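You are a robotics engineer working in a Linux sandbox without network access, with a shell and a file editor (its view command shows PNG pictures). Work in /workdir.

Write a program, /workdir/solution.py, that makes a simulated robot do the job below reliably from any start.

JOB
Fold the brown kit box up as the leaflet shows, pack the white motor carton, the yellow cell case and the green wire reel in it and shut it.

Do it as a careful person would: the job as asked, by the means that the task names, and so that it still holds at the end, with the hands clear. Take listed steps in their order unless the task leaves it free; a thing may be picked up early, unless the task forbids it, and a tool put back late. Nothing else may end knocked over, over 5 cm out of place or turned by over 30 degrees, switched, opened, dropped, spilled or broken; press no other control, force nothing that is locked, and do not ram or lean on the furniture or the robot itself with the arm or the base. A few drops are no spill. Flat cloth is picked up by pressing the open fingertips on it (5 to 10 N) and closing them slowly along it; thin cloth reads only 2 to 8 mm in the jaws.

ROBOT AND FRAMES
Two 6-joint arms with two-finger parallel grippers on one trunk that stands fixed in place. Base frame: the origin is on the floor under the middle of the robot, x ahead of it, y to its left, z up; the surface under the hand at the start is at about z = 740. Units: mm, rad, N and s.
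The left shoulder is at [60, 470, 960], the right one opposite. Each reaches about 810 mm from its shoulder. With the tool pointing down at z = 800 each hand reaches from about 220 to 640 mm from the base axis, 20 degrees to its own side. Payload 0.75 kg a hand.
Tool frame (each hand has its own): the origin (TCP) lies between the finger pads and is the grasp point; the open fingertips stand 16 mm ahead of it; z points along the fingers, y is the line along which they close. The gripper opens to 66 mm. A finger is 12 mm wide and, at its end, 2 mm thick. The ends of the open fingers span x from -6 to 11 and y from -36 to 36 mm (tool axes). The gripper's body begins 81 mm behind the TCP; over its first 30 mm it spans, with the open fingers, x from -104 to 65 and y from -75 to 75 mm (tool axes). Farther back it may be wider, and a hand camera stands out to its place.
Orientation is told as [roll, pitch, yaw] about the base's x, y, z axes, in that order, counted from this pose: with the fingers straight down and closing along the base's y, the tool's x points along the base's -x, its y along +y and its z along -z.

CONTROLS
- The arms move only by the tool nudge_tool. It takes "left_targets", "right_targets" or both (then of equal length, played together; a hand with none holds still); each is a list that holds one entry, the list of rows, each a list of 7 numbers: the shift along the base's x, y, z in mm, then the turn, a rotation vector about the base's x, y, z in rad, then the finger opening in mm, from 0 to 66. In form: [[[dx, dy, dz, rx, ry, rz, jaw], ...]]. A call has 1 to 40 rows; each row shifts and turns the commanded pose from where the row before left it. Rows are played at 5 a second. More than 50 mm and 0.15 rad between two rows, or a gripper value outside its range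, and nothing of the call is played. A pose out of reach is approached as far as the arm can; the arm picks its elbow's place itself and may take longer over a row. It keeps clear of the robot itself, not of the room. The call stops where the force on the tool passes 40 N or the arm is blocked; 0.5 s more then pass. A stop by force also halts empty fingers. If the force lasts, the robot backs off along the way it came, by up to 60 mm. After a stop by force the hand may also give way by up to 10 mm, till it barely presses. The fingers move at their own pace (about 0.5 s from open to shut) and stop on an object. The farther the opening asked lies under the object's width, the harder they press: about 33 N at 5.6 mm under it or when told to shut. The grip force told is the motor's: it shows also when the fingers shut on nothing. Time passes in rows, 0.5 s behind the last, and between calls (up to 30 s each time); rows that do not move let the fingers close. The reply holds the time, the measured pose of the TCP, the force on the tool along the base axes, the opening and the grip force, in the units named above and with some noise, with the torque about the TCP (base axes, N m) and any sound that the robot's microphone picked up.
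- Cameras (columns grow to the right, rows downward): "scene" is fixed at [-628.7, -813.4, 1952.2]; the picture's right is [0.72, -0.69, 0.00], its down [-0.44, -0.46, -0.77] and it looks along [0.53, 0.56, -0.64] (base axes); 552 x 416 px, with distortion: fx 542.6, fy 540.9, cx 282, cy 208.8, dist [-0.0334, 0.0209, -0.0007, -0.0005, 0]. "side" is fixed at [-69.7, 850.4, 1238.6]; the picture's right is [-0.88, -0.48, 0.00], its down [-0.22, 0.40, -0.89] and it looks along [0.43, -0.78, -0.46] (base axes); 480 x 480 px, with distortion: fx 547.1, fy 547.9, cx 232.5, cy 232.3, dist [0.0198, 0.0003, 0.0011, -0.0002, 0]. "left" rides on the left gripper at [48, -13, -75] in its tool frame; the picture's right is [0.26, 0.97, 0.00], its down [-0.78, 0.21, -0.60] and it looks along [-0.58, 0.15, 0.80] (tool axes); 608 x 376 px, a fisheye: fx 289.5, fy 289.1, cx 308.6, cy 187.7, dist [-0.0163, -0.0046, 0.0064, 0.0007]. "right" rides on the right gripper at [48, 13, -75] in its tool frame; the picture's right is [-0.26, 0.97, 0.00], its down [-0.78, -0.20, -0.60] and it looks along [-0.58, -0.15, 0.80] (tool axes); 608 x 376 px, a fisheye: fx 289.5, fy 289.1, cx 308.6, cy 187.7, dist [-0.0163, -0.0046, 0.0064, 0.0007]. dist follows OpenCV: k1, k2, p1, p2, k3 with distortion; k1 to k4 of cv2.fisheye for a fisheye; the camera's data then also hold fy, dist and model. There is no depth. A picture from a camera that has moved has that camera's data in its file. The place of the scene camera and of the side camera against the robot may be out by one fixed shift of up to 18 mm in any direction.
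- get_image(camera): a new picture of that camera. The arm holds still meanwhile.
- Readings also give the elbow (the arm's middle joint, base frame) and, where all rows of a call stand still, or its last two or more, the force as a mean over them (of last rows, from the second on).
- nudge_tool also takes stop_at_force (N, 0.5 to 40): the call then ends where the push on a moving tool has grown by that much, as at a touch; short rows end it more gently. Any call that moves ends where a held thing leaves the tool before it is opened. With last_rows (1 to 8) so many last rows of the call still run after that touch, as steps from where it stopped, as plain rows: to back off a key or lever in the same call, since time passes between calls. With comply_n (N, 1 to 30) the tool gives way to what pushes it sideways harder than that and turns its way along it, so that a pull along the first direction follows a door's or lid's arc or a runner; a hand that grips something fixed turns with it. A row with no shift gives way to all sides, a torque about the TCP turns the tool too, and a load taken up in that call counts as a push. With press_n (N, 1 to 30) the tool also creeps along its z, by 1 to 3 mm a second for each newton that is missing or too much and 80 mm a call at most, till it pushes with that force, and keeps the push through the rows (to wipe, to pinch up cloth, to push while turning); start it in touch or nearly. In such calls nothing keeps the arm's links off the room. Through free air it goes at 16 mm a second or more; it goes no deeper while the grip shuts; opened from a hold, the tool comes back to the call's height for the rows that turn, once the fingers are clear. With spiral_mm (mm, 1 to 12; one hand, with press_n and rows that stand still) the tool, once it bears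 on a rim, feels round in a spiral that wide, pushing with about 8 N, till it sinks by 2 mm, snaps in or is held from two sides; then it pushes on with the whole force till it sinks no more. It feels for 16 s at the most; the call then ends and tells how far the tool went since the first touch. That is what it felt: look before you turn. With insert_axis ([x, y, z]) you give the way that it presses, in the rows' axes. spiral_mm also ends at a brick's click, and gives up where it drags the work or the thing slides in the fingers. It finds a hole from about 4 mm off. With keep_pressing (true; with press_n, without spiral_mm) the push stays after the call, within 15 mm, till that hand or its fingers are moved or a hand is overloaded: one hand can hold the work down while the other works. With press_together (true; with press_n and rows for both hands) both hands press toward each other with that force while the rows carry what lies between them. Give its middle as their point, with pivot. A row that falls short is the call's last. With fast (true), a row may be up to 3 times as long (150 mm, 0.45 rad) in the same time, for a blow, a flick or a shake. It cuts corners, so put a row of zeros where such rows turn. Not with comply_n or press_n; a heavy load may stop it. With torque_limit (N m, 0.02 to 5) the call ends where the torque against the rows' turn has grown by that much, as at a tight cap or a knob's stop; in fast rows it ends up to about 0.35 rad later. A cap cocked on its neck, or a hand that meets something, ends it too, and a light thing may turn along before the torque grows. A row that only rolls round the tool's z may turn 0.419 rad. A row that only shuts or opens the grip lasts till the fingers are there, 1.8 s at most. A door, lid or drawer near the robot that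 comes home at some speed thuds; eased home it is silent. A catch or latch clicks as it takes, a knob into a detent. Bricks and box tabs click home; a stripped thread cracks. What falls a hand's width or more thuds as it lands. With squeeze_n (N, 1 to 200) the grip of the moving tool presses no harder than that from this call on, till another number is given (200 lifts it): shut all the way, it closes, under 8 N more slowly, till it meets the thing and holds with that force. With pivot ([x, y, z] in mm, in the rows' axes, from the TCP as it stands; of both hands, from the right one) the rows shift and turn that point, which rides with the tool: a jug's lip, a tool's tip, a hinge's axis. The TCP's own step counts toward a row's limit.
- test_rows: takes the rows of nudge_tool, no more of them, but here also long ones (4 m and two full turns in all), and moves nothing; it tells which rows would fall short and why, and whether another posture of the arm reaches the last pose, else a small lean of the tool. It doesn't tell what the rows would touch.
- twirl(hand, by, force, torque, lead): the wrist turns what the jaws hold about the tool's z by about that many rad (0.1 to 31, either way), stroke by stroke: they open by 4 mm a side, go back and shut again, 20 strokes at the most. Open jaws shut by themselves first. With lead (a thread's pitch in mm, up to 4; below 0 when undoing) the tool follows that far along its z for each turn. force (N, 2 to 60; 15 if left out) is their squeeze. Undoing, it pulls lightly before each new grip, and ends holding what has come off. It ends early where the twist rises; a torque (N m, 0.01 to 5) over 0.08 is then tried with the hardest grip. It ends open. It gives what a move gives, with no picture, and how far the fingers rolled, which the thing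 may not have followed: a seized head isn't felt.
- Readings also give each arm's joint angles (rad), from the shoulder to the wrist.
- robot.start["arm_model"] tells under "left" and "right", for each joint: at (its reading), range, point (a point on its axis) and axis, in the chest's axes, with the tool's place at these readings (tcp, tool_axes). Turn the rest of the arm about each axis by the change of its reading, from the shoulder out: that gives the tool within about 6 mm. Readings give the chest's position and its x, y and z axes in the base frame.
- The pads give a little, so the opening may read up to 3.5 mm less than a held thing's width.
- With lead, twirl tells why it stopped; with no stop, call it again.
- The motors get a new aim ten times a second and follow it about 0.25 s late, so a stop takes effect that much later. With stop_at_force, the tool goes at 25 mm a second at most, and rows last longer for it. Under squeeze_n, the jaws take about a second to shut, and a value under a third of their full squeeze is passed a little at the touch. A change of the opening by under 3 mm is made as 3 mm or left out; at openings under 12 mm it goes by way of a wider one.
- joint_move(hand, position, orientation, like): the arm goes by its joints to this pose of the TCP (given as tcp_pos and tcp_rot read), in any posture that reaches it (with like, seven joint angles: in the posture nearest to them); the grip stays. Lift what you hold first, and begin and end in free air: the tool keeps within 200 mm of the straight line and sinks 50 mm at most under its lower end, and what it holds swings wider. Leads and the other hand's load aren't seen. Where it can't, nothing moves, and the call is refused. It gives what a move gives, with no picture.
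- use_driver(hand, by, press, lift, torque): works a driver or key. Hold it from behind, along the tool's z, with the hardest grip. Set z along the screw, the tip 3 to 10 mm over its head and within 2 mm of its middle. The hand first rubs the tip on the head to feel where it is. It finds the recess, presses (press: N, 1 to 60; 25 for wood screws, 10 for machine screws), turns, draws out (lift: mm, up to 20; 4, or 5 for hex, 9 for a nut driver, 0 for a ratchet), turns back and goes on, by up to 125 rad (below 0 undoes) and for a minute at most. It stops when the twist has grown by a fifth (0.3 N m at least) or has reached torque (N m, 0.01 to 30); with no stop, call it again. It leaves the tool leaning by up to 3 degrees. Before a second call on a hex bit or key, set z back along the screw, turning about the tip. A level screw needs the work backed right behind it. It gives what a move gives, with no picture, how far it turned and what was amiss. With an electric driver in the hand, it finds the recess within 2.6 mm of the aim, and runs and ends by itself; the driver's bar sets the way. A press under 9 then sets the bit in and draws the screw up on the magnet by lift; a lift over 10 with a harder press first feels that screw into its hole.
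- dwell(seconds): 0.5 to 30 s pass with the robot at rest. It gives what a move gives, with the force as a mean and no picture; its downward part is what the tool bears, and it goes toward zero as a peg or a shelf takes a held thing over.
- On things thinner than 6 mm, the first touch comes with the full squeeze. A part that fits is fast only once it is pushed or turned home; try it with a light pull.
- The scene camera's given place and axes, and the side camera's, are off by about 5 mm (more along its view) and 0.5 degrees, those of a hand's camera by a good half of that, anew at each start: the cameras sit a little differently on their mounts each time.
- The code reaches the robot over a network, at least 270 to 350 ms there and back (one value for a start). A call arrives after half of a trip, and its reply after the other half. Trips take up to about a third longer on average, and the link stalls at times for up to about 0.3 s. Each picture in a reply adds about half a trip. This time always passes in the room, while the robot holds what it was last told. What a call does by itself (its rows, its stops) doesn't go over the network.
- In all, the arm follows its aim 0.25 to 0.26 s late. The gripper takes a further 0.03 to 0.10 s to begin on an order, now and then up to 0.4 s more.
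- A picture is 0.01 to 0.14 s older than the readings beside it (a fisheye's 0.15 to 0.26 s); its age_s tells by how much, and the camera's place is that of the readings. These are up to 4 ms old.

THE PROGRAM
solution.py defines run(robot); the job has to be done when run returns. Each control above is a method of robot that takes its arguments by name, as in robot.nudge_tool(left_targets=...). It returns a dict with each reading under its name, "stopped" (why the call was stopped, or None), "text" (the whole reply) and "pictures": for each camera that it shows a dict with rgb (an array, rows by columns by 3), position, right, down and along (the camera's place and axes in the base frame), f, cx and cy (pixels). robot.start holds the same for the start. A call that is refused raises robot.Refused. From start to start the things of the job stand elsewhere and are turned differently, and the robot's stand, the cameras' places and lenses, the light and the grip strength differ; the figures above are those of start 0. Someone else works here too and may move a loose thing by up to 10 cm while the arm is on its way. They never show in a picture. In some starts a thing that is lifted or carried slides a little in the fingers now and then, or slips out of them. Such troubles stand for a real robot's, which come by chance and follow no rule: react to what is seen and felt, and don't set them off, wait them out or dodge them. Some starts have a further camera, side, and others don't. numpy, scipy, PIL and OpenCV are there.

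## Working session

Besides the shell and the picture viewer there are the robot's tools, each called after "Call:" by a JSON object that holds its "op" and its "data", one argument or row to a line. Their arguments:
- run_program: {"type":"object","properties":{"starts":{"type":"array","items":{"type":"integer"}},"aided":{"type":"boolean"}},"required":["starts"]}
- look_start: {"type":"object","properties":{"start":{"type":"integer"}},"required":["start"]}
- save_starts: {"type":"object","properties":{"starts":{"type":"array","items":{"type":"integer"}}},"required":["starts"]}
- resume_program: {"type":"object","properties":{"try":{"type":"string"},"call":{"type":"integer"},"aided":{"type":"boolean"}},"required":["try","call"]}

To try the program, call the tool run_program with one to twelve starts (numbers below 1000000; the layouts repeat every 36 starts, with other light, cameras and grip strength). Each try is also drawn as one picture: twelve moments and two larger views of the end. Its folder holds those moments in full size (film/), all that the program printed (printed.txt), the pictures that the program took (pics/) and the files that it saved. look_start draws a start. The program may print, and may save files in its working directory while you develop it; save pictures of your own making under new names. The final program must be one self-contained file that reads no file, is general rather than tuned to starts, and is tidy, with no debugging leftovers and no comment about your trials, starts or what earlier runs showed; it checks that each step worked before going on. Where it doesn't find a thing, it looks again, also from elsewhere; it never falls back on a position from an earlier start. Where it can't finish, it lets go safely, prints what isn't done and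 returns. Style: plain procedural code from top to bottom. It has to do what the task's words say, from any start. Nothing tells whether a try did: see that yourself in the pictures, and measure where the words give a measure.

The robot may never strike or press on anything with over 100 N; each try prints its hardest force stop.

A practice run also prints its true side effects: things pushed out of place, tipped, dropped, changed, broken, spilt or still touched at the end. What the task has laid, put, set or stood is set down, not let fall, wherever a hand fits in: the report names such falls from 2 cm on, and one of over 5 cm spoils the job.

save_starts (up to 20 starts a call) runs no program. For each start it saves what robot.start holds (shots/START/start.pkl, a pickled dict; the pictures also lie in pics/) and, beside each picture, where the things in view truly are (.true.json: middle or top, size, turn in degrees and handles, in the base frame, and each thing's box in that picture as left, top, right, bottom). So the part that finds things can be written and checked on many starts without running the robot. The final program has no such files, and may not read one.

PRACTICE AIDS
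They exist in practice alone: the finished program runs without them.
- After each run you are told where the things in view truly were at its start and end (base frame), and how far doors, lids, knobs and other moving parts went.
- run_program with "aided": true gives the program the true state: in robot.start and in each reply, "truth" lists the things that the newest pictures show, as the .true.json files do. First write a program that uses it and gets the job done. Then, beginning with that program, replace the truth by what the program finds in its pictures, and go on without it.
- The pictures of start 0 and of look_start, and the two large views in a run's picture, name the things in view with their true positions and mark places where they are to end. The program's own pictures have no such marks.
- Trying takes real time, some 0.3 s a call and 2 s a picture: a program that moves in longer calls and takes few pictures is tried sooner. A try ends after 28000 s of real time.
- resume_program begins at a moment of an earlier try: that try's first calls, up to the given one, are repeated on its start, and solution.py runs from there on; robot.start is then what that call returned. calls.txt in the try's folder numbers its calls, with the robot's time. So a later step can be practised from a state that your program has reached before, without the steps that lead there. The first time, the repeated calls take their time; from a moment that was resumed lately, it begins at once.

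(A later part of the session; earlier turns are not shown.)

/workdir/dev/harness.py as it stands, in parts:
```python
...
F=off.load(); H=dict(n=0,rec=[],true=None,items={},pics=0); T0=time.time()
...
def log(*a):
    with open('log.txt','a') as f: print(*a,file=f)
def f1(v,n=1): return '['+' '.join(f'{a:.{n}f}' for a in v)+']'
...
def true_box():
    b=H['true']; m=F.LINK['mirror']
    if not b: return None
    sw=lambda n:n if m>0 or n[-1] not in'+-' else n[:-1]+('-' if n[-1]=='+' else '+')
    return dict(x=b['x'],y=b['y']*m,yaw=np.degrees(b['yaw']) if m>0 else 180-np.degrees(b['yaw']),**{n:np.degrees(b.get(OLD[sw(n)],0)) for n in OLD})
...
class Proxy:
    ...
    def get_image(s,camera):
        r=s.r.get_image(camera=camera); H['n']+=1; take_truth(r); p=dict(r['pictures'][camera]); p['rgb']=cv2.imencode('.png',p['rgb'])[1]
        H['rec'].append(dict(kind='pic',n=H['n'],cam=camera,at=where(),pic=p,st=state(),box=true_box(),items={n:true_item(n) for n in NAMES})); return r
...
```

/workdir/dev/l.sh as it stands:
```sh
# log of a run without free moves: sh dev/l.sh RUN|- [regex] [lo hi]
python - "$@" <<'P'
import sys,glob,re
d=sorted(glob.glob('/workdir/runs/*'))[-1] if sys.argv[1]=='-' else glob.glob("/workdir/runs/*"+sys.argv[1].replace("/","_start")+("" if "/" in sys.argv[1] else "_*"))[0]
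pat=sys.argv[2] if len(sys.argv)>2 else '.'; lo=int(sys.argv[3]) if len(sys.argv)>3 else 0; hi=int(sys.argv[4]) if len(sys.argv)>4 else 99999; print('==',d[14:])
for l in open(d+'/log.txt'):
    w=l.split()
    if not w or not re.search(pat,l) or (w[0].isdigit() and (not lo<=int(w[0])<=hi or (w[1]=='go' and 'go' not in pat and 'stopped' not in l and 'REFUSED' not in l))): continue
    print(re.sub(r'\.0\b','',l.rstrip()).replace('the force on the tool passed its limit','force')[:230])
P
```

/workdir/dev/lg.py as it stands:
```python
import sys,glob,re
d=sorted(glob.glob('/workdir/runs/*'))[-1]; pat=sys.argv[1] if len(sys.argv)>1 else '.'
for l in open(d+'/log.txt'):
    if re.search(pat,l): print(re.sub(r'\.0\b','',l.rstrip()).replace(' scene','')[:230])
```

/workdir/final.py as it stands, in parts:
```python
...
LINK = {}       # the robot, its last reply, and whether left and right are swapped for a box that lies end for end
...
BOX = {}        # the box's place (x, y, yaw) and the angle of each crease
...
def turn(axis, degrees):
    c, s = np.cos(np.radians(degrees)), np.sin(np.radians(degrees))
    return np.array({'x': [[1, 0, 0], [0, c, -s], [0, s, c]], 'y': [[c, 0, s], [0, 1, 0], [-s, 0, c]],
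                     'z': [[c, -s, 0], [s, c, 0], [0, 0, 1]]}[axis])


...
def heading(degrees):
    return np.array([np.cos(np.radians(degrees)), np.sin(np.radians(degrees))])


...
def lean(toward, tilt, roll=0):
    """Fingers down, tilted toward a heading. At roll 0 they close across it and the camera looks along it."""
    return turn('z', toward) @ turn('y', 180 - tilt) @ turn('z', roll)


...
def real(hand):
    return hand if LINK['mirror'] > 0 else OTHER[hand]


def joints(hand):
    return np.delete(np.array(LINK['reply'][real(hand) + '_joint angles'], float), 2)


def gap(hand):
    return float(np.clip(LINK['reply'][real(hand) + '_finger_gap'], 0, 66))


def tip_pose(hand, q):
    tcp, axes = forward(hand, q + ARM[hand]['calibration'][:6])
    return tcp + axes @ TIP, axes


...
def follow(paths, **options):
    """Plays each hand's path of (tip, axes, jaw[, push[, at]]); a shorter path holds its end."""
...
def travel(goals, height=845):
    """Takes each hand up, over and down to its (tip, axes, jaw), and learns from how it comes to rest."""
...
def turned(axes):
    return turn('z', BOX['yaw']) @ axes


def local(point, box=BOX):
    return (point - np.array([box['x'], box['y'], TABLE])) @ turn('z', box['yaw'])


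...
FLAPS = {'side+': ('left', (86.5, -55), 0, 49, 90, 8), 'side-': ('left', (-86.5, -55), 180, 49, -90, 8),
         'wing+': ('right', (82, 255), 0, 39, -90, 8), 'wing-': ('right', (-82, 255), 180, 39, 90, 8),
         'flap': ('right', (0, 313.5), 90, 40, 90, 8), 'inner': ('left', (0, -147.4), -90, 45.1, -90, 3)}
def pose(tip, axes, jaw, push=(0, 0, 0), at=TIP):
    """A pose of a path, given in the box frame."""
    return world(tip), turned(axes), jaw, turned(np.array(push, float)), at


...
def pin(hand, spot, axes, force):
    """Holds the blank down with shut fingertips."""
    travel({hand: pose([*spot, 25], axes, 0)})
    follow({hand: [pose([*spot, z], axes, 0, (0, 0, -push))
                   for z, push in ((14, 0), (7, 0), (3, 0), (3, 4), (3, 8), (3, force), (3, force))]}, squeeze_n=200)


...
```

```bash
cd /workdir; grep -n "^def " dev/prim.py; sed -n '/^def prise/,/^def /p' dev/prim.py | head -80; ls dev; ls runs | tail -20
```

```text
6:def fake(g):
8:def eased(h,p,R):
15:def swing(h,a,b,jaw):
22:def travel(h,p,R,jaw,z=840,tag='go'):
28:def drag(x,y,yaw):
37:def park(h): travel(h,np.array([330,-SGN[h]*380,900.]),lean(SGN[h]*D(45),0),66)
38:def cs(a): return np.array([np.cos(D(a)),np.sin(D(a))])
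39:def start_flap(name,bias=0,peek=False):
70:def pusher(name,R,at):
79:def push_over(name,top=160,hold=2,peek=False):
94:def pin(h,at,R,force=10):
96:def lift(h,dz=60,jaw=None):
98:def aside(*hands):
100:def fold_ear(name,top=155,hold=2,r=42,z=30):
108:def spline(keys,n):
111:def roll_front(peek=True,scoop=True,X=-45):
135:def on_lid(a,b,r,n=0):
138:def tipped(p,t): return Rx(D(t))@(np.asarray(p,float)-[0,-93,0])+[0,-93,0]
139:def hold_front(x=50,z=22,jaw=0,t=0): return (W(tipped([x,-88,z],t)),WR(Rx(D(t))@lean(D(180),D(G['lean']))),jaw)
140:def clamp_front(ln=4):
143:def raise_lid(peek=True):
155:def turn_tray(x,y,yaw):
159:def let_go(): follow({'left':[hold_front(z=z,jaw=34) for z in(22,22,22,40,60,85)]},'let go')
161:def ok(h,p,R):
163:def pack(name,T):
179:def shut_lid(peek=True):
197:def tuck(b0):
__pycache__
base.py
boxm.py
cal2.py
cal3.py
cal4.py
cal5.py
cam.py
coll.py
ctl.py
dry.py
e.py
e1.py
e2.py
ed.py
fing.py
flatfit.py
harness.py
it.py
it2.py
l.sh
l2.sh
l3.sh
layouts.py
lg.py
mock.py
off.py
ov.py
prim.py
prim_055.py
prim_old.py
resid.py
rob.py
sheet.py
sight.pkl
047_start14
048_start14
049_start14
050_start14
051_start14
052_start14
053_start14
054_start14
055_start14
056_start14
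056_start5
056_start8
057_start8
058_start8
059_start14
059_start5
059_start8
060_start14
061_start5
061_start8
```

```bash
cd /workdir; sed -n 39,70p dev/prim.py; cat dev/l2.sh dev/l3.sh; for r in 055 054 053 ; do grep -h -i -E "butt|pinch|roll|lift|lever|prise|flap" runs/${r}_start14/log.txt | head -24 | cut -c1-190; done
```

```text
def start_flap(name,bias=0,peek=False):
    h,hinge,out,L,az=FLAPS[name]; B=Rz(D(out)); H=np.array([*hinge,1.5]); base=lean(D(az),D(8 if name=='side-' else 5)); d={'inner':3,'top':6}.get(name,8)
    def row(x,z,g,phi,jaw,push=0):
        """inner fingertip at x,z; fingers g apart"""
        T=B@Ry(-D(phi+bias)); R=T@base
        return (W(H+B@[x,0,z]+T@[g/2,0,0]),WR(R),jaw,(0,0,-push),TIP-R.T@T@[g/2,0,0])
    def inner():
        p=B.T@(inbox(tip(h)[0])-H); c=B.T@WR(np.eye(3)).T@tip(h)[1][:,1]; return (p-np.sign(c[0])*c*gap(h)/2)[[0,2]]
    def slipped():
        follow({h:[(aim(h)[0]+[0,0,z],aim(h)[1],G[h]['jaw']) for z in(6,20,45)]},'slip'); look(name+' slipped'); return False
    g=L+d+2; x0=-d-5; travel(h,*row(x0+6,14,g,-5,min(66,g+6))[:3]); fake(g-2)
    follow({h:[row(x0+6,z,g,-5,min(66,g+6)) for z in(9,6,4)]+[row(x0+x,3.2,g,-5,j,2) for x,j in((6,g+6),(4,g+3),(2,g),(0,g),(0,g))]},'butt',squeeze_n=200)
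    t=-np.degrees(3/g)-.3
    follow({h:[row(x0,1.5,g,t,j,p) for j,p in((g,5),(g,10),(g,14),(L-8,14),(L-8,14))]+[row(x0,1.5,g,p,L-8,14) for p in(-2,-.5,2,5)]},'pinch',squeeze_n=7)
    g=gap(h); x=inner()[0]-1
    if g<L-5: return slipped()
    follow({h:[row(x,1.5,g,p,L-10,14) for p in(8,12,16,20,24)]},'lift',squeeze_n=11)
    if peek: snap('scene',f'{name} lifted')
    g=gap(h); x,z=inner()
    if g<L-7: return slipped()
    root=x+max(g+1.5-L,0)/cs(24)[0]; w=L*cs(10)[0]; g0=min(66,w+d+8); x1=root+w+6-g0; fake(w+2)
    v=[row(x,1.5,g,p,g+3,10) for p in(18,13,9)]+[row(x,3,g,9,g+3)]+[row(x-(g0-g)/2,5,g0,9,g0)]*2
    v+=[row(x1,z,g0,-1.5,g0) for z in(6,5,3)]+[row(x1,1.5,g0,-1.5,g0,p) for p in(5,10,14)]
    follow({h:v},'regrip',squeeze_n=200)
    follow({h:[row(x1,1.5,g0,-1.5,w-12,14)]*3},'squeeze',squeeze_n=12); g=gap(h); x=inner()[0]
    follow({h:[row(x,1.5,g,p,w-12,14) for p in np.linspace(-1.5,48,11)[1:]]},'lever')
    if peek: snap('scene',f'{name} levered')
    g=gap(h); x,z=inner()
    if g<w-9: return slipped()
    follow({h:[row(x,1.5,g,p,g+3,10) for p in(42,36,30,24)]+[row(x,3,g,20,g+8)]+[row(x-4,z,g+10,p,min(66,g+14)) for z,p in((6,16),(6,12),(20,6),(45,0),(70,0))]},'off',squeeze_n=200)
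    aside(h); look(name+' rest',**{name:30}); return True
def pusher(name,R,at):
python /workdir/dev/lg.py "${1:-.}" | grep -v ' go \| up \| refind ' | sed "s/\[''\]//;${2:-s/x/x/}" | cut -c1-${W:-170}
# moves + pictures with only the named hinges
python - "$@" <<'P'
import sys,glob,re
d=sorted(glob.glob('/workdir/runs/*'))[-1]; keep=sys.argv[1].split(',') if len(sys.argv)>1 else []; lo=int(sys.argv[2]) if len(sys.argv)>2 else 0; hi=int(sys.argv[3]) if len(sys.argv)>3 else 9999
for l in open(d+'/log.txt'):
    w=l.split()
    if not w or (w[0].isdigit() and (not lo<=int(w[0])<=hi or (w[1] in('go','up','refind') and 'stopped' not in l))): continue
    l=re.sub(r' ([a-z]+[+-]?)=\S+',lambda m:m[0] if m[1].rstrip('+-') in keep else '',l.rstrip())
    print(re.sub(r'\.0\b','',l).replace(' scene','')[:200])
P
310 PIC scene raised [454.0, 11.0, 741.0] 90.0 0 side+=91.1 side-=90.7 bear+=89.1 bear-=89.0 wing+=54.9 wing-=53.4 top=86.4 inner=92.8 back=77.9 lid=29.7 flap=94.4
312 PIC scene squeezed [455.0, 10.0, 741.0] 90.0 0 side+=91.1 side-=90.7 bear+=89.2 bear-=89.1 wing+=88.1 wing-=100.0 top=86.3 inner=92.8 back=80.1 lid=30.0 flap=94.4
314 PIC scene b [456.0, 12.0, 741.0] 89.0 0 side+=91.0 side-=90.7 bear+=90.0 bear-=90.0 wing+=101.0 wing-=98.0 front=89.4 top=86.3 inner=92.8 back=90.5 lid=43.1 flap=94.4
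316 PIC scene c [456.0, 12.0, 741.0] 89.0 0 side+=91.0 side-=90.7 bear+=89.5 bear-=89.5 wing+=103.5 wing-=100.8 front=89.4 top=86.3 inner=92.8 back=88.8 lid=70.3 flap=94.4
319 PIC scene tucked [455.0, 13.0, 741.0] 89.0 0 side+=91.0 side-=90.7 bear+=89.6 bear-=89.6 wing+=89.1 wing-=88.7 front=89.4 top=86.3 inner=92.8 back=89.4 lid=71.8 flap=94.4
322 PIC scene tuck [455.0, 13.0, 741.0] 89.0 0 side+=91.0 side-=90.7 bear+=89.5 bear-=89.5 wing+=89.1 wing-=88.7 front=89.4 top=86.3 inner=92.8 back=88.1 lid=75.1 flap=100.9
324 PIC scene 80 [455.0, 13.0, 741.0] 89.0 0 side+=91.0 side-=90.7 bear+=89.6 bear-=89.6 wing+=88.7 wing-=88.4 front=89.4 top=86.3 inner=92.8 back=89.3 lid=81.4 flap=99.3
326 PIC scene shut [457.0, 13.0, 741.0] 89.0 0 side+=91.0 side-=90.6 bear+=90.0 bear-=90.0 wing+=88.1 wing-=88.0 front=89.4 top=86.3 inner=92.8 back=90.5 lid=89.5 flap=99.1
328 PIC scene free [457.0, 13.0, 741.0] 89.0 0 side+=91.0 side-=90.6 bear+=90.0 bear-=90.0 wing+=88.1 wing-=88.0 front=89.4 top=86.3 inner=92.8 back=90.5 lid=89.5 flap=99.1
330 PIC scene 25s [457.0, 13.0, 741.0] 89.0 0 side+=91.0 side-=90.6 bear+=90.0 bear-=90.0 wing+=88.1 wing-=88.0 front=89.4 top=86.3 inner=92.8 back=90.5 lid=89.5 flap=99.1
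310 PIC scene raised [453.0, 11.0, 741.0] 90.0 0 side+=91.1 side-=90.7 bear+=89.1 bear-=89.0 wing+=55.0 wing-=53.1 top=86.4 inner=92.8 back=77.9 lid=29.6 flap=94.4
312 PIC scene squeezed [456.0, 12.0, 741.0] 90.0 0 side+=91.1 side-=90.7 bear+=89.2 bear-=89.2 wing+=98.0 wing-=99.5 top=86.3 inner=92.8 back=81.1 lid=29.8 flap=94.4
314 PIC scene a [466.0, 12.0, 741.0] 90.0 0 side+=91.0 side-=90.7 bear+=89.6 bear-=89.6 wing+=101.5 wing-=101.9 top=86.3 inner=92.8 back=90.0 lid=30.4 flap=94.4
316 PIC scene b [480.0, 13.0, 741.0] 89.0 0 side+=91.0 side-=90.7 bear+=90.0 bear-=90.0 wing+=104.7 wing-=103.3 front=89.4 top=86.3 inner=92.8 back=90.5 lid=45.2 flap=94.4
318 PIC scene c [483.0, 12.0, 741.0] 89.0 0 side+=91.0 side-=90.7 bear+=90.0 bear-=90.0 wing+=106.7 wing-=104.5 top=86.3 inner=92.8 back=90.5 lid=62.9 flap=94.4
320 PIC scene tucked [484.0, 14.0, 741.0] 89.0 0 side+=91.0 side-=90.7 bear+=90.0 bear-=90.0 wing+=89.1 wing-=88.7 top=86.3 inner=92.8 back=90.5 lid=63.9 flap=94.4
322 PIC scene shut [491.0, 13.0, 741.0] 89.0 0 side+=91.0 side-=90.6 bear+=97.5 bear-=97.6 wing+=88.9 wing-=88.5 front=89.4 top=86.6 inner=92.8 lid=75.7 flap=95.0
324 PIC scene free [492.0, 13.0, 741.0] 89.0 0 side+=91.0 side-=90.6 bear+=89.6 bear-=89.6 wing+=88.9 wing-=88.5 top=86.3 inner=92.8 back=89.9 lid=76.6 flap=94.2
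326 PIC scene 5s [492.0, 13.0, 741.0] 89.0 0 side+=91.0 side-=90.6 bear+=89.6 bear-=89.6 wing+=88.9 wing-=88.5 top=86.3 inner=92.8 back=89.9 lid=76.6 flap=94.2
328 PIC scene 30s [492.0, 13.0, 741.0] 89.0 0 side+=91.0 side-=90.6 bear+=89.6 bear-=89.6 wing+=88.9 wing-=88.5 top=86.3 inner=92.8 back=89.9 lid=76.6 flap=94.2
310 PIC scene squeezed [456.0, 11.0, 741.0] 91.0 0 side+=91.1 side-=90.7 bear+=87.6 bear-=89.0 wing+=86.8 wing-=48.9 top=86.4 inner=92.8 back=41.6 lid=19.3 flap=94.4
312 PIC scene a [455.0, 13.0, 741.0] 91.0 0 side+=91.1 side-=90.7 bear+=87.9 bear-=89.0 wing+=96.5 wing-=48.9 top=86.4 inner=92.8 back=48.8 lid=27.8 flap=94.4
314 PIC scene b [458.0, 15.0, 741.0] 93.0 0 side+=91.1 side-=90.7 bear+=88.6 bear-=89.0 wing+=101.0 wing-=49.4 top=86.3 inner=92.8 back=66.5 lid=29.1 flap=94.4
316 PIC scene c [465.0, 6.0, 741.0] 98.0 0 side+=91.0 side-=90.7 bear+=90.0 bear-=90.0 wing+=84.2 wing-=50.4 top=86.3 inner=92.8 back=90.5 lid=40.7 flap=94.4
```

```bash
cd /workdir; sh dev/l.sh 059/14 'prise_up|LOOK' | cut -c1-150 | head -60; cat solution.py
```

```text
== 059_start14
56 LOOK () [397.8 -17.9 173.4] err [-8.7 -2.4 -0.2]
69 LOOK () [397.8 -17.9 173.4] err [-8.9 -2.2 -0.2]
80 LOOK () [397.8 -17.9 173.4] err [-9.1 -2.2 -0.2]
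87 LOOK () [422.3 76.4 177.7] err [-8.2 -2.5 -0.2]
89 prise_up:845 l [111 -57.8 1.2] d[8.2 -2.8 -0.6] r[-1.3 -1.4 -0.6] F[13 -12 14] g60.8
90 prise_up:848 l [106.7 -56.2 4.5] d[3.8 -1.2 -0.7] r[-0.7 -0.4 0.3] F[11 -11 22] g54.3
91 prise_up:851 l [99.5 -56.1 9.8] d[-4 -1.1 -3.9] r[-0.1 0.6 -0.3] F[2 -3 12] g38.8
95 LOOK ('side+',) [422.3 75.3 178] err [-8.2 -2.7 -0.3]
102 LOOK () [421.3 87 179.4] err [-8.9 -2.9 -0.3]
104 prise_up:845 l [111.4 -57.5 1.4] d[8.6 -2.5 -0.1] r[-1.2 -1.4 -0.8] F[17 -13 21] g61.9
105 prise_up:848 l [106.3 -55.5 3.8] d[3.4 -0.5 -1.2] r[-0.5 -0.5 0.1] F[10 -8 21] g52.4
106 prise_up:851 l [99.1 -55.4 10.1] d[-4.2 -0.4 -3.1] r[0.1 0.5 -0.4] F[1 -2 15] g38.8
110 LOOK ('side+',) [423.7 85.8 179.4] err [-8 -2.9 -0.2] side+=9/5
112 prise_up:845 l [109.5 -55.8 1.5] d[6.6 -0.8 -0.7] r[-0.5 -0.8 -0.6] F[13 -9 13] g60.8
113 prise_up:848 l [106.5 -55.5 4.8] d[3.6 -0.5 -0.8] r[-0.5 -0.2 -0.6] F[10 -6 19] g54.3
114 prise_up:851 l [104.2 -54.6 13.1] d[1 0.4 -0.9] r[-0.1 0.3 -0.8] F[8 -4 19] g51.3
115 prise_up:858 l [107.4 -57 1.1] d[0.4 -2 -1] r[-0.6 -0 0.1] F[1 -0 22] g64.2
116 prise_up:862 l [104.3 -57.5 1.2] d[-2.8 -2.5 -0.9] r[-0.4 0.4 -0.3] F[-3 -1 19] g54
117 prise_up:864 l [96.9 -55.8 19.7] d[1.6 -0.8 -3.4] r[-0.3 0.8 -1.3] F[11 -6 18] g44.5
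118 prise_up:867 l [103.8 -54.9 73.1] d[-1.3 0.1 1.6] r[0 0.5 -0.3] F[1 -0 -5] g58.1
121 LOOK ('side+',) [432.8 83.1 178.8] err [-8.4 -2.9 -0.3] side+=100/27
128 LOOK () [425.6 89.5 179.8] err [-8.3 -2.9 -0.1] side+=27/27
130 prise_up:845 l [-106 -56.8 3.2] d[-3.2 -1.8 1.5] r[-0 0.6 -0.3] F[-13 8 -2] g60
131 prise_up:848 l [-107.9 -58 5.3] d[-5 -3 0.1] r[-0.4 0.7 -0.1] F[-13 8 11] g51.7
132 prise_up:851 l [-106.2 -58.8 12.9] d[-1.3 -3.8 -0.3] r[-0.2 -0.3 0.4] F[-10 7 11] g48.6
133 prise_up:858 l [-110.1 -58.7 1.3] d[-3 -3.7 -0.5] r[-0.2 0.4 0.2] F[0 2 19] g64.2
134 prise_up:862 l [-106.4 -57.4 0.7] d[0.7 -2.4 -1.1] r[-0.5 -0.2 -0.1] F[3 1 24] g51.3
135 prise_up:864 l [-96.3 -60 19.2] d[1.8 -5 -2.7] r[0.4 -1.6 1.5] F[-0 1 19] g44.8
136 prise_up:867 l [-104.8 -59 67.4] d[-0.6 -4 -3.8] r[-0.5 -0.1 -0] F[1 -1 -5] g59.3
139 LOOK ('side-',) [420 90.5 182.4] err [-8.8 -3 -0.3] side+=29/27 side-=22/22
148 LOOK ('side+',) [448.5 91.2 181.4] err [-8.5 -2.9 -0.1] side+=99/78 fear+=0/-10 bear+=0/-10 side-=24/22
157 LOOK ('side+',) [470.9 91.4 180] err [-8.5 -2.6 -0.2] side+=89/89 fear+=-5/-33 bear+=-9/-34 side-=24/22
164 LOOK () [426.3 89.2 180.2] err [-8.1 -2.9 -0.3] side+=89/88 fear+=-34/-33 bear+=-33/-34 side-=25/22
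174 LOOK ('side-',) [428.3 90.5 180.1] err [-9.8 -2.8 0] side+=91/88 fear+=-32/-33 bear+=-33/-34 side-=107/90 fear-=0/-40
185 LOOK ('front ear+',) [426.3 92.7 181.2] err [-8.7 -2.6 -0.3] side+=91/89 fear+=88/88 bear+=-33/-34 side-=88/90 fear-=-41/-40
196 LOOK ('front ear-',) [425.6 94.5 181.7] err [-9.1 -2.9 -0.1] side+=91/89 fear+=88/88 bear+=-33/-34 side-=86/88 fear-=87/88
207 LOOK ('back ear+',) [421.3 91.3 180.4] err [-8.4 -2.7 -0.4] side+=90/89 fear+=89/88 bear+=88/-34 side-=87/88 fear-=88/88
216 LOOK ('back ear+',) [421.3 94.5 180.4] err [-8.3 -3.1 -0.3] side+=90/89 fear+=88/88 bear+=86/-34 side-=87/88 fear-=88/88
225 LOOK ('back ear+',) [421.2 96.2 180.3] err [-8.3 -2.9 -0.2] side+=90/89 fear+=88/88 bear+=86/-34 side-=87/88 fear-=87/87
import sys; sys.path.insert(0,'/workdir/dev')
import harness
def run(robot): harness.go(robot,'truth')
```

```bash
cd /workdir; grep -n "^def " dev/prim_old.py | head -40; ls runs | head -50 | tr '\n' ' '; ls *.md *.txt notes* 2>/dev/null; for r in runs/00[3-9]* runs/01[0-9]*; do echo $r $(awk '{print $2}' $r/log.txt 2>/dev/null | uniq | head -24 | tr '\n' ' '); done | cut -c1-220
```

```text
6:def fake(g):
8:def swing(h,a,b,jaw):
15:def travel(h,p,R,jaw,z=840,tag='go'):
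22:def drag(x,y,yaw):
31:def park(h): travel(h,np.array([330,-SGN[h]*380,900.]),lean(SGN[h]*D(45),0),66)
32:def eased(h,p,R):
39:def cs(a): return np.array([np.cos(D(a)),np.sin(D(a))])
40:def raise_flap(name,hold=1,peek=False,bias=0,home=None):
83:def pin(h,at,R,force=10):
85:def lift(h,dz=60,jaw=None):
87:def fold_ear(name,top=155,hold=2,r=42,z=30):
96:def spline(keys,n):
99:def roll_front(peek=True):
003_start5 004_start8 005_start8 006_start14 007_start14 008_start14 009_start14 010_start14 011_start14 012_start14 013_start14 014_start14 015_start14 016_start14 017_start14 018_start14 019_start14 020_start14 021_start14 022_start14 023_start14 024_start14 025_start14 026_start14 027_start14 028_start14 029_start14 030_start14 031_start14 032_start14 033_start14 034_start14 035_start14 036_start14 037_start14 038_start14 039_start14 040_start14 041_start14 042_start14 043_start14 044_start14 045_start14 046_start14 047_start14 048_start14 049_start14 050_start14 051_start14 052_start14 NOTES.md
runs/003_start5
runs/004_start8
runs/005_start8
runs/006_start14
runs/007_start14 2.1 4.4 PIC 6.7 PIC 10.0 PIC 12.5 PIC 14.7 PIC 18.1 PIC 21.7 PIC 28.8 PIC 32.3 PIC 39.2 PIC 43.7 PIC 46.0
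runs/008_start14 2.1 5.1 still rad3 rad6 rad9 rad12 rad15 rad18 rad21 rad18 rad15 rad12 rad9 rad6 rad3 rad0 rad-3 rad-6 rad-9 rad-6 rad-3 rad0 tan3
runs/009_start14 r l down PIC g58 g53 g49 PIC g47 g44 PIC g40 PIC g30 g20 PIC g10 g0 PIC l up PIC
runs/010_start14 r pin PIC l down r54 r50 r46 r42 r38 r34 PIC th6 PIC th14 PIC th25 PIC th40 PIC th55 PIC up PIC
runs/011_start14 r l down PIC g63 g60 g57 PIC g57 PIC g54 PIC g54 PIC g54 PIC g51 PIC g51 PIC open up PIC
runs/012_start14 r l down PIC g63 g60 g57 PIC g57 PIC g54 PIC g54 PIC g54 PIC g51 PIC g51 PIC open up PIC
runs/013_start14 r pin l down edge PIC push PIC up PIC up PIC up PIC up PIC up PIC back PIC l down edge PIC
runs/014_start14 r l down press PIC squeeze PIC phi2 PIC phi6 PIC phi12 PIC phi20 PIC phi30 PIC phi40
runs/015_start14 r l down press PIC squeeze roll PIC open PIC back PIC sq0 sq10 PIC sq20 PIC sq30 PIC sq30 PIC open PIC back
runs/016_start14 r l down press squeeze roll PIC open up PIC l r pin PIC l to90 PIC to90 PIC rel PIC again to120 PIC
runs/017_start14 r l down press squeeze roll PIC open up PIC l r pin PIC l touch PIC to50 PIC to90 PIC to90 PIC rel
runs/018_start14 r l down drag up PIC r l down press squeeze roll14 roll28 roll42 PIC open PIC l down press squeeze roll14 roll28 roll42
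runs/019_start14 l down press squeeze roll PIC open PIC squeeze PIC rise PIC rise PIC grip PIC over PIC back PIC open PIC regrip over
```

```bash
cd /workdir; cut -c1-170 runs/013_start14/log.txt | head -60
```

```text
1  r [39.5 86.4 49.4] d[-0.5 1.4 -0.6] r[0.2 -0.0 0.2] F[-1 -3 3] g0.0  
2  r [40.0 86.9 13.5] d[-0.0 1.9 1.5] r[0.2 -0.2 -0.2] F[-1 0 4] g0.0  
3 pin r [40.6 88.2 3.8] d[0.6 3.2 0.8] r[0.2 -0.4 -0.1] F[7 16 31] g0.0  
4  l [114.6 -50.9 54.7] d[1.1 -0.9 -1.0] r[-0.2 -0.1 0.2] F[-1 1 2] g66.1  
5  l [114.3 -49.5 15.6] d[0.8 0.5 -0.1] r[-0.1 -0.1 0.1] F[-1 1 2] g66.1  
6 down l [116.2 -52.3 4.4] d[2.7 -2.3 -1.3] r[-0.4 -0.2 -0.6] F[3 -5 14] g66.1  
7 edge l [112.4 -49.8 4.1] d[9.4 0.2 -1.7] r[-0.8 -0.8 -1.0] F[13 -12 11] g66.1  
8 PIC right  [400.0, -15.0, 741.0] 173.0 0 
9 push l [105.1 -48.3 4.0] d[10.0 1.8 -1.7] r[-0.5 -0.8 -0.8] F[15 -10 14] g66.1/0.4  
10 PIC right push [400.0, -15.0, 741.0] 173.0 0 
11 up l [100.2 -50.0 4.3] d[5.1 0.0 -5.4] r[-0.5 -0.6 -0.4] F[9 -6 4] g66.1/0.1  
12 PIC right up0 [401.0, -15.0, 741.0] 173.0 0 
13 up l [99.7 -51.4 4.1] d[5.2 -1.4 -9.7] r[-0.8 -0.9 -0.3] F[6 -4 1] g66.1/0.0  
14 PIC right up1 [401.0, -14.0, 741.0] 173.0 0 
15 up l [99.2 -52.6 4.7] d[5.8 -2.5 -13.1] r[-1.2 -1.1 -0.3] F[5 -4 -0] g66.1/0.0  
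16 PIC right up2 [402.0, -14.0, 742.0] 173.0 0 
17 up l [98.6 -53.3 5.3] d[7.1 -3.3 -16.6] r[-1.5 -1.3 -0.3] F[5 -3 -1] g66.1/0.0  
18 PIC right up3 [402.0, -14.0, 742.0] 173.0 0 
19 up l [98.0 -54.2 6.6] d[8.8 -4.2 -19.3] r[-1.8 -1.6 -0.3] F[5 -2 -4] g66.1/0.1  
20 PIC right up4 [403.0, -14.0, 743.0] 173.0 1 bear+=1.0 bear-=1.0 back=1.1
21 back l [119.0 -56.8 5.5] d[0.2 -6.9 -20.5] r[-2.0 -1.4 -0.1] F[-6 8 -4] g66.1/0.0  
22 PIC right back [403.0, -14.0, 741.0] 173.0 0 bear+=1.1 bear-=1.0
23  l [111.8 -49.0 59.2] d[-1.7 1.0 3.5] r[0.6 0.4 -0.2] F[-0 1 -4] g66.1  
24  l [112.7 -53.0 9.2] d[-0.8 -3.0 -6.6] r[-0.5 -0.1 0.0] F[2 -2 2] g66.1  
25 down l [114.9 -53.9 4.1] d[1.4 -3.9 -1.6] r[-0.6 -0.7 -0.0] F[3 -5 13] g66.1  
26 edge l [112.7 -51.5 3.9] d[9.7 -1.5 -1.8] r[-1.4 -1.0 -0.9] F[15 -14 15] g66.1  
27 PIC right  [403.0, -14.0, 741.0] 172.0 0 bear+=1.1 bear-=1.0
28 push l [102.3 -47.7 4.0] d[13.1 2.3 -1.7] r[-1.1 -1.3 -0.7] F[16 -12 13] g66.1/0.8  
29 PIC right push [403.0, -14.0, 741.0] 172.0 0 bear+=1.1 bear-=1.0
30 up l [102.0 -47.7 4.0] d[12.8 2.3 -5.8] r[-1.2 -1.3 -0.7] F[13 -9 7] g66.1/0.1  
31 PIC right up0 [403.0, -14.0, 742.0] 172.0 0 bear+=1.1 bear-=1.0
32 up l [99.5 -49.5 4.2] d[10.8 0.6 -9.6] r[-1.2 -1.4 -0.4] F[9 -5 1] g66.1/0.1  
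33 PIC right up1 [406.0, -14.0, 742.0] 172.0 0 bear+=1.1 bear-=1.0
34 up l [98.3 -50.0 4.5] d[10.9 0.0 -13.3] r[-1.4 -1.5 -0.2] F[8 -4 -1] g66.1/0.1  
35 PIC right up2 [406.0, -14.0, 742.0] 171.0 1 bear+=1.1 bear-=1.0
36 up l [97.6 -50.9 5.9] d[11.9 -0.9 -16.0] r[-1.7 -1.7 -0.2] F[7 -2 -2] g66.1/0.0  
37 PIC right up3 [407.0, -15.0, 743.0] 171.0 1 bear+=1.1 bear-=1.0 back=1.0
38 up l [96.2 -52.1 6.9] d[13.0 -2.0 -19.0] r[-2.0 -1.8 -0.3] F[7 -1 -3] g66.1/0.1  
39 PIC right up4 [408.0, -15.0, 744.0] 170.0 1 bear+=1.3 bear-=1.3 back=1.4
40 back l [116.6 -56.5 5.6] d[3.8 -6.6 -20.3] r[-2.4 -1.7 -0.1] F[-5 7 -5] g66.1/0.1  
41 PIC right back [408.0, -15.0, 741.0] 170.0 0 bear+=1.4 bear-=1.3
42 up l [120.5 -45.0 98.4] d[0.3 0.6 2.4] r[0.0 -0.2 -0.0] F[1 -0 -6] g66.1  
43 up r [41.8 91.2 45.4] d[-3.4 -0.4 2.4] r[-0.2 0.1 -0.8] F[1 1 -6] g0.0  
44 PIC right released [407.0, -17.0, 742.0] 170.0 0 bear+=1.3 bear-=1.3
```

```bash
cd /workdir; cat > dev/x1.py <<'E'
import numpy as np, harness
from harness import F,H,log,f1,true_box
from final import *
def truth(name):
    F.LINK['robot'].get_image('scene'); t=true_box(); o=H['off']; F.BOX.update(x=t['x']+o[0],y=t['y']+o[1],yaw=t['yaw']); return t[name]
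def trial(name,bias=0,wait=2,sq=7,push=14,top=9,leanby=None):
    hand,crease,outward,length,toward,inset=F.FLAPS[name]
    frame,origin=F.turn('z',outward),np.r_[crease,1.5]; upright=F.lean(toward,leanby if leanby is not None else 8 if name=='side-' else 5)
    def at(x,z,apart,tilt,jaw,push=0):
        rolled=frame@F.turn('y',-tilt-bias); half,axes=rolled@[apart/2,0,0],rolled@upright
        return F.pose(origin+frame@[x,0,z]+half,axes,min(jaw,66),(0,0,-push),F.TIP-axes.T@half)
    def tips():
        tip,axes=F.tip_pose(hand,F.joints(hand)); a=axes[:,1]@F.turned(frame); a=a*np.sign(a[0]); c=(F.local(tip)-[*crease,0])@frame; g=F.gap(hand)
        i,o=c-a*g/2,c+a*g/2; return f'in({i[0]:.1f},{i[2]:.1f}) out({o[0]:.1f},{o[2]:.1f})'
    g,x=length+inset+2,-inset-5; s=[]
    F.follow({hand:[at(x+6,z,g,-5,g+6) for z in (14,14,9,6,4)]+[at(x+out,3.2,g,-5,g+out,2) for out in (6,3.5,1,0,0)]},squeeze_n=200); s.append(tips())
    level=-np.degrees(3/g)-0.3
    F.follow({hand:[at(x,1.5,g,level,g,p) for p in (5,10,push)]}); s.append(tips())
    F.follow({hand:[at(x,1.5,g,level,length-8,push)]*wait},squeeze_n=sq); s.append(tips())
    F.follow({hand:[at(x,1.5,g,t,length-8,push) for t in (-2,-.5,2,5,top)]}); s.append(tips()); a=truth(name)
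    gg=F.gap(hand); F.follow({hand:[at(x,1.5,g,2,gg+4,8),at(x,3,g,0,gg+6),at(x+2,8,g,0,g+6),at(x+4,14,g,-2,g+6)]},squeeze_n=200); b=truth(name)
    log('TRIAL',name,f'bias {bias} wait {wait} sq {sq} lean {leanby}:',' | '.join(s),f'-> {a:.1f} rest {b:.1f}')
    return lambda: F.travel({hand:at(x+6,14,g,-5,g+6)})
def first(name):
    hand,crease,outward,length,toward,inset=F.FLAPS[name]
    F.travel({hand:F.pose(np.r_[crease,25]+F.turn('z',outward)@[22,0,0],F.lean(toward,6),66)})
E
sed -i '/^from final import/d' dev/x1.py
cat > solution.py <<'E'
import sys; sys.path.insert(0,'/workdir/dev')
import harness, x1
def go():
    x1.first('side-')
    for bias in (-1,0,1,2,-2):
        for wait in (1,6): x1.trial('side-',bias,wait)
def run(robot): harness.go(robot,'truth',('061',103),go)
E
```

```text
(no output)
```

Call:
{"op": "resume_program", "data": {
  "try": "061_start8",
  "call": 103,
  "aided": true
}}

```text
start 8: the program ran to its end; ended at 304 s after 8 calls; force stops 0; side effects: none; picture: runs/062_start8/film.png
truly, at the start (base frame, mm): brown kit box middle [441.0, 72.0, 741.0], turned 174.0 degrees; white motor carton middle [570.0, 294.0, 755.0], turned 59.0 degrees; brown kit box inside top [441.0, 70.0, 743.0], turned 174.0 degrees; yellow cell case middle [561.0, -455.0, 751.0], turned -21.0 degrees; green wire reel middle [534.0, 426.0, 754.0], turned -53.0 degrees; brown kit box right lid wing middle [317.0, -147.0, 741.0], turned to 0.0 degrees (shut 90.0, open 0.0); brown kit box right back ear middle [319.0, -32.0, 741.0], turned to 0.0 degrees (shut 90.0, open 0.0); brown kit box lid middle [418.0, -154.0, 741.0], turned to 0.0 degrees (shut 90.0, open 0.0); brown kit box back wall middle [429.0, -44.0, 741.0],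 turned to -0.0 degrees (shut 90.0, open 0.0); brown kit box right front ear middle [343.0, 200.0, 741.0], turned to -0.0 degrees (shut 90.0, open 0.0); brown kit box front wall middle [453.0, 188.0, 741.0], turned to -0.0 degrees (shut 90.0, open 0.0); brown kit box wall top middle [456.0, 215.0, 741.0], turned to -0.0 degrees (shut 90.0, open 0.0); brown kit box lid flap middle [407.0, -260.0, 741.0], turned to 0.0 degrees (shut 90.0, open 0.0); brown kit box inner wall middle [459.0, 243.0, 741.0], turned to 0.0 degrees (shut 90.0, open 0.0); brown kit box right side middle [330.0, 83.0, 741.0], turned to 0.0 degrees (shut 90.0, open 0.0); brown kit box left lid wing middle [518.0, -168.0, 741.0], turned to 0.0 degrees (shut 90.0, open 0.0)
truly, at the end (base frame, mm): brown kit box middle [436.0, 88.0, 742.0], turned 171.0 degrees; white motor carton middle [422.0, 400.0, 755.0], turned 0.0 degrees; brown kit box inside top [436.0, 86.0, 743.0], turned 171.0 degrees; yellow cell case middle [561.0, -455.0, 751.0], turned -21.0 degrees; green wire reel middle [534.0, 426.0, 754.0], turned -53.0 degrees; brown kit box left side middle [546.0, 70.0, 742.0], turned to 0.2 degrees (shut 90.0, open 0.0); brown kit box left front ear middle [564.0, 186.0, 742.0], turned to 0.2 degrees (shut 90.0, open 0.0); brown kit box front wall middle [455.0, 202.0, 742.0], turned to 0.0 degrees (shut 90.0, open 0.0); brown kit box wall top middle [459.0, 230.0, 742.0], turned to 0.0 degrees (shut 90.0, open 0.0); brown kit box inner wall middle [463.0, 257.0, 742.0], turned to 0.0 degrees (shut 90.0, open 0.0); brown kit box left back ear middle [527.0, -44.0, 742.0], turned to 0.4 degrees (shut 90.0, open 0.0); brown kit box back wall middle [417.0, -27.0, 742.0], turned to -0.0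 degrees (shut 90.0, open 0.0); brown kit box right side middle [329.0, 105.0, 752.0], turned to 25.9 degrees (shut 90.0, open 0.0); brown kit box right front ear middle [348.0, 221.0, 752.0], turned to 0.0 degrees (shut 90.0, open 0.0); brown kit box right back ear middle [310.0, -9.0, 752.0], turned to 0.0 degrees (shut 90.0, open 0.0); brown kit box left lid wing middle [499.0, -156.0, 742.0], turned to 0.1 degrees (shut 90.0, open 0.0)
truly, parts that move: brown kit box right lid wing turns from 90 (shut) to 0 (open) degrees: 0 at the start, 0 to 0.3 on the way, 0.3 at the end; brown kit box right back ear turns from 90 (shut) to 0 (open) degrees: 0 at the start, 0 to 0 on the way, 0 at the end; brown kit box lid turns from 90 (shut) to 0 (open) degrees: 0 at the start, 0 to 0 on the way, 0 at the end; brown kit box back wall turns from 90 (shut) to 0 (open) degrees: -0 at the start, -0 to 0.1 on the way, -0 at the end; brown kit box right front ear turns from 90 (shut) to 0 (open) degrees: -0 at the start, -0 to 0.1 on the way, 0 at the end; brown kit box front wall turns from 90 (shut) to 0 (open) degrees: -0 at the start, -0 to 0.1 on the way, 0 at the end; brown kit box wall top turns from 90 (shut) to 0 (open) degrees: -0 at the start, -0 to -0 on the way, 0 at the end; brown kit box lid flap turns from 90 (shut) to 0 (open) degrees: 0 at the start, 0 to 0.1 on the way, 0.1 at the end
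trouble the left hand cannot reach the place
```

```bash
cd /workdir; sh dev/l.sh - 'TRIAL|TROUBLE|Error|wall'
```

```text
== 062_start8
TRIAL side- bias -1 wait 1 sq 7 lean None: in(12.6,2.4) out(18.1,4.1) | in(2.6,7) out(22.6,2) | in(5.4,4.9) out(25.5,1.8) | in(-7.4,2.5) out(31.8,3.5) -> 0 rest 0.2
TROUBLE the left hand cannot reach the place
wall 87 t 303.4
```

```bash
cd /workdir; sed -i 's/F.lean(toward,6),66/F.turn("z",outward)@F.lean(toward,6),66/' dev/x1.py
```

```text
(no output)
```

Call:
{"op": "resume_program", "data": {
  "try": "061_start8",
  "call": 103,
  "aided": true
}}

```text
start 8: the program ran to its end; ended at 440 s after 71 calls; force stops 0; side effects: none; picture: runs/063_start8/film.png
truly, at the start (base frame, mm): brown kit box middle [441.0, 72.0, 741.0], turned 174.0 degrees; white motor carton middle [570.0, 294.0, 755.0], turned 59.0 degrees; brown kit box inside top [441.0, 70.0, 743.0], turned 174.0 degrees; yellow cell case middle [561.0, -455.0, 751.0], turned -21.0 degrees; green wire reel middle [534.0, 426.0, 754.0], turned -53.0 degrees; brown kit box right lid wing middle [317.0, -147.0, 741.0], turned to 0.0 degrees (shut 90.0, open 0.0); brown kit box right back ear middle [319.0, -32.0, 741.0], turned to 0.0 degrees (shut 90.0, open 0.0); brown kit box lid middle [418.0, -154.0, 741.0], turned to 0.0 degrees (shut 90.0, open 0.0); brown kit box back wall middle [429.0, -44.0, 741.0], turned to -0.0 degrees (shut 90.0, open 0.0); brown kit box right front ear middle [343.0, 200.0, 741.0], turned to -0.0 degrees (shut 90.0, open 0.0); brown kit box front wall middle [453.0, 188.0, 741.0], turned to -0.0 degrees (shut 90.0, open 0.0); brown kit box wall top middle [456.0, 215.0, 741.0], turned to -0.0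 degrees (shut 90.0, open 0.0); brown kit box lid flap middle [407.0, -260.0, 741.0], turned to 0.0 degrees (shut 90.0, open 0.0); brown kit box inner wall middle [459.0, 243.0, 741.0], turned to 0.0 degrees (shut 90.0, open 0.0); brown kit box right side middle [330.0, 83.0, 741.0], turned to 0.0 degrees (shut 90.0, open 0.0); brown kit box left lid wing middle [518.0, -168.0, 741.0], turned to 0.0 degrees (shut 90.0, open 0.0)
truly, at the end (base frame, mm): brown kit box middle [359.0, 73.0, 741.0], turned -170.0 degrees; white motor carton middle [422.0, 400.0, 755.0], turned 0.0 degrees; brown kit box inside top [359.0, 71.0, 743.0], turned -170.0 degrees; yellow cell case middle [561.0, -455.0, 751.0], turned -21.0 degrees; green wire reel middle [534.0, 426.0, 754.0], turned -53.0 degrees; brown kit box left side middle [468.0, 92.0, 742.0], turned to 0.1 degrees (shut 90.0, open 0.0); brown kit box left front ear middle [448.0, 208.0, 742.0], turned to 0.2 degrees (shut 90.0, open 0.0); brown kit box front wall middle [338.0, 187.0, 742.0], turned to 0.1 degrees (shut 90.0, open 0.0); brown kit box wall top middle [334.0, 215.0, 742.0], turned to -0.0 degrees (shut 90.0, open 0.0); brown kit box left back ear middle [488.0, -22.0, 742.0], turned to 0.3 degrees (shut 90.0, open 0.0); brown kit box inner wall middle [329.0, 242.0, 742.0], turned to -0.0 degrees (shut 90.0, open 0.0); brown kit box back wall middle [379.0, -42.0, 741.0], turned to 0.0 degrees (shut 90.0, open 0.0); brown kit box right side middle [252.0, 54.0, 752.0], turned to 25.8 degrees (shut 90.0, open 0.0); brown kit box right front ear middle [231.0, 170.0, 752.0], turned to 0.0 degrees (shut 90.0, open 0.0); brown kit box left lid wing middle [498.0, -137.0, 742.0], turned to 0.2 degrees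 (shut 90.0, open 0.0); brown kit box right back ear middle [272.0, -60.0, 752.0], turned to -0.0 degrees (shut 90.0, open 0.0)
truly, parts that move: brown kit box right lid wing turns from 90 (shut) to 0 (open) degrees: 0 at the start, 0 to 0.3 on the way, 0.3 at the end; brown kit box right back ear turns from 90 (shut) to 0 (open) degrees: 0 at the start, 0 to 0 on the way, -0 at the end; brown kit box lid turns from 90 (shut) to 0 (open) degrees: 0 at the start, 0 to 0 on the way, 0 at the end; brown kit box back wall turns from 90 (shut) to 0 (open) degrees: -0 at the start, -0 to -0 on the way, 0 at the end; brown kit box right front ear turns from 90 (shut) to 0 (open) degrees: -0 at the start, -0 to -0 on the way, 0 at the end; brown kit box front wall turns from 90 (shut) to 0 (open) degrees: -0 at the start, -0 to 0.1 on the way, 0.1 at the end; brown kit box wall top turns from 90 (shut) to 0 (open) degrees: -0 at the start, -0 to -0 on the way, -0 at the end; brown kit box lid flap turns from 90 (shut) to 0 (open) degrees: 0 at the start, 0 to 0.1 on the way, 0.1 at the end
```

```bash
cd /workdir; sh dev/l.sh - 'TRIAL|TROUBLE|Error|wall'
```

```text
== 063_start8
TRIAL side- bias -1 wait 1 sq 7 lean None: in(-10.9,6.5) out(49.4,0.6) | in(-9.7,3.9) out(50,0.5) | in(-3.8,2.2) out(49.4,-0.2) | in(-5.5,2.5) out(46.5,10.1) -> 12.2 rest 0.1
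TRIAL side- bias -1 wait 6 sq 7 lean None: in(-10.3,6.1) out(49.6,0.2) | in(-9.1,3.4) out(49.9,-0.4) | in(-3,1.9) out(48.4,-0.7) | in(-4.3,2.6) out(45.9,10.3) -> 11.6 rest 0.1
TRIAL side- bias 0 wait 1 sq 7 lean None: in(-11,5.8) out(48.4,0.4) | in(-10.5,2.8) out(48.2,-0.3) | in(-8,2.3) out(47.9,-0.2) | in(-7.9,2.3) out(47,11.1) -> 0.1 rest 0.1
TRIAL side- bias 0 wait 6 sq 7 lean None: in(-10.6,5.4) out(48.4,0.3) | in(-9.7,2.7) out(48.6,-0.1) | in(-7.6,2) out(47.6,-0.5) | in(-7.1,2.1) out(46.8,10.8) -> 13.4 rest 0.1
TRIAL side- bias 1 wait 1 sq 7 lean None: in(-12,4.6) out(47.7,0.3) | in(-11.1,1.9) out(48.4,-0.4) | in(-11.2,2.1) out(48,0) | in(-11.5,2.4) out(41.5,11.5) -> 0 rest 0.1
TRIAL side- bias 1 wait 6 sq 7 lean None: in(-11.3,4.3) out(48.7,0.2) | in(-10.4,2.5) out(49.5,0.2) | in(-10.2,2.5) out(49.3,0.2) | in(-10.4,2.6) out(44.2,11.9) -> 0 rest 0.1
TRIAL side- bias 2 wait 1 sq 7 lean None: in(-12,2.8) out(47.9,-0.3) | in(-11.2,2.3) out(49,1.1) | in(-11.4,2.7) out(48.4,1.6) | in(-8.8,2.7) out(32.2,10.2) -> 0.1 rest 0.1
TRIAL side- bias 2 wait 6 sq 7 lean None: in(-10.6,3.8) out(48.5,0.8) | in(-10.4,2.3) out(49,0.9) | in(-10.2,2.8) out(48.6,1.5) | in(-8.1,2.5) out(34.4,10.3) -> 0 rest 0.1
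TRIAL side- bias -2 wait 1 sq 7 lean None: in(-8.8,7.1) out(49.6,0.2) | in(-7.2,4.1) out(50.2,-0.7) | in(3.6,1.7) out(45.7,-1.1) | in(2.4,2.4) out(42.9,7.5) -> 0 rest 0
TRIAL side- bias -2 wait 6 sq 7 lean None: in(-8.6,7.5) out(50.6,0.8) | in(-8.2,3.9) out(50.5,-0.8) | in(2.6,3.1) out(43.7,0.2) | in(1.4,2.5) out(41.4,7.8) -> 0 rest 0.1
wall 59 t 438.9
```

```bash
cd /workdir; cat >> dev/x1.py <<'E'
def one(name,N=4,leanby=8,roll=-6,top=14,along=-20,hand='left',toward=None,rate=1.5,lower=True,go=False):
    _,crease,outward,length,tw,inset=F.FLAPS[name]; toward=tw if toward is None else toward
    frame,origin=F.turn('z',outward),np.r_[crease,1.5]; origin[1 if name[:4] in('side','wing') else 0]=along
    axes=frame@F.turn('y',-roll)@F.lean(toward,leanby); g=60; half=frame@F.turn('y',-roll)@[g/2,0,0]
    def at(angle,clear=0,N=0,dz=0,down=0):
        c,s=F.heading(angle); x,z=length*c+1.5*s+clear,length*s-1.5*c+dz
        return F.pose(origin+frame@[x,0,z]-half,axes,g,frame@[-N*c,0,-down-N*s],F.TIP+axes.T@half)
    def tips():
        tip,a=F.tip_pose(hand,F.joints(hand)); a=a[:,1]@F.turned(frame); a=a*np.sign(a[0]); o=(F.local(tip)-[*crease,0])@frame+a*F.gap(hand)/2
        f=np.array(F.LINK['reply'][F.real(hand)+'_force'])@F.turned(frame); return f'({o[0]:.1f},{o[2]:.1f}) F{f[0]:.0f},{f[2]:.0f}'
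    if go: F.travel({hand:at(0,6,0,20)})
    s=[]; x0=np.array([F.BOX['x'],F.BOX['y'],F.BOX['yaw']])
    F.follow({hand:[at(0,6,0,z) for z in (14,14,8,4,1.5)]+[at(0,c,0,0,1) for c in (5,3,1.5)]+[at(0,0,n,0,1) for n in (0,N/2,N,N)]},squeeze_n=200); s.append(tips())
    F.follow({hand:[at(0,0,N,z) for z in (-3,-2,-1,0)]}); s.append(tips())
    F.follow({hand:[at(a,0,N) for a in np.r_[1,2,np.arange(3,top,2*rate),top,top]]}); s.append(tips()); a=truth(name)
    if lower:
        F.follow({hand:[at(top,c,n) for c,n in ((0,N/2),(2,0),(6,0))]+[at(0,8,0,14)]}); b=truth(name)
    else: b=a
    log('TRIAL one',name,f'N {N} lean {leanby} roll {roll}:',' | '.join(s),f'-> {a:.1f} rest {b:.1f} moved',f1(np.array([F.BOX['x'],F.BOX['y'],F.BOX['yaw']])-x0))
    return at
E
cat > solution.py <<'E'
import sys; sys.path.insert(0,'/workdir/dev')
import harness, x1
from harness import F
def go():
    F.pin('right',(52,-20),F.lean(-90,38),14); first=True
    for lean,roll in ((8,-6),(14,-6),(8,-12)):
        for N in (2,3.5,5,7): x1.one('side-',N,lean,roll,go=first); first=False
def run(robot): harness.go(robot,'truth',('061',103),go)
E
```

```text
(no output)
```

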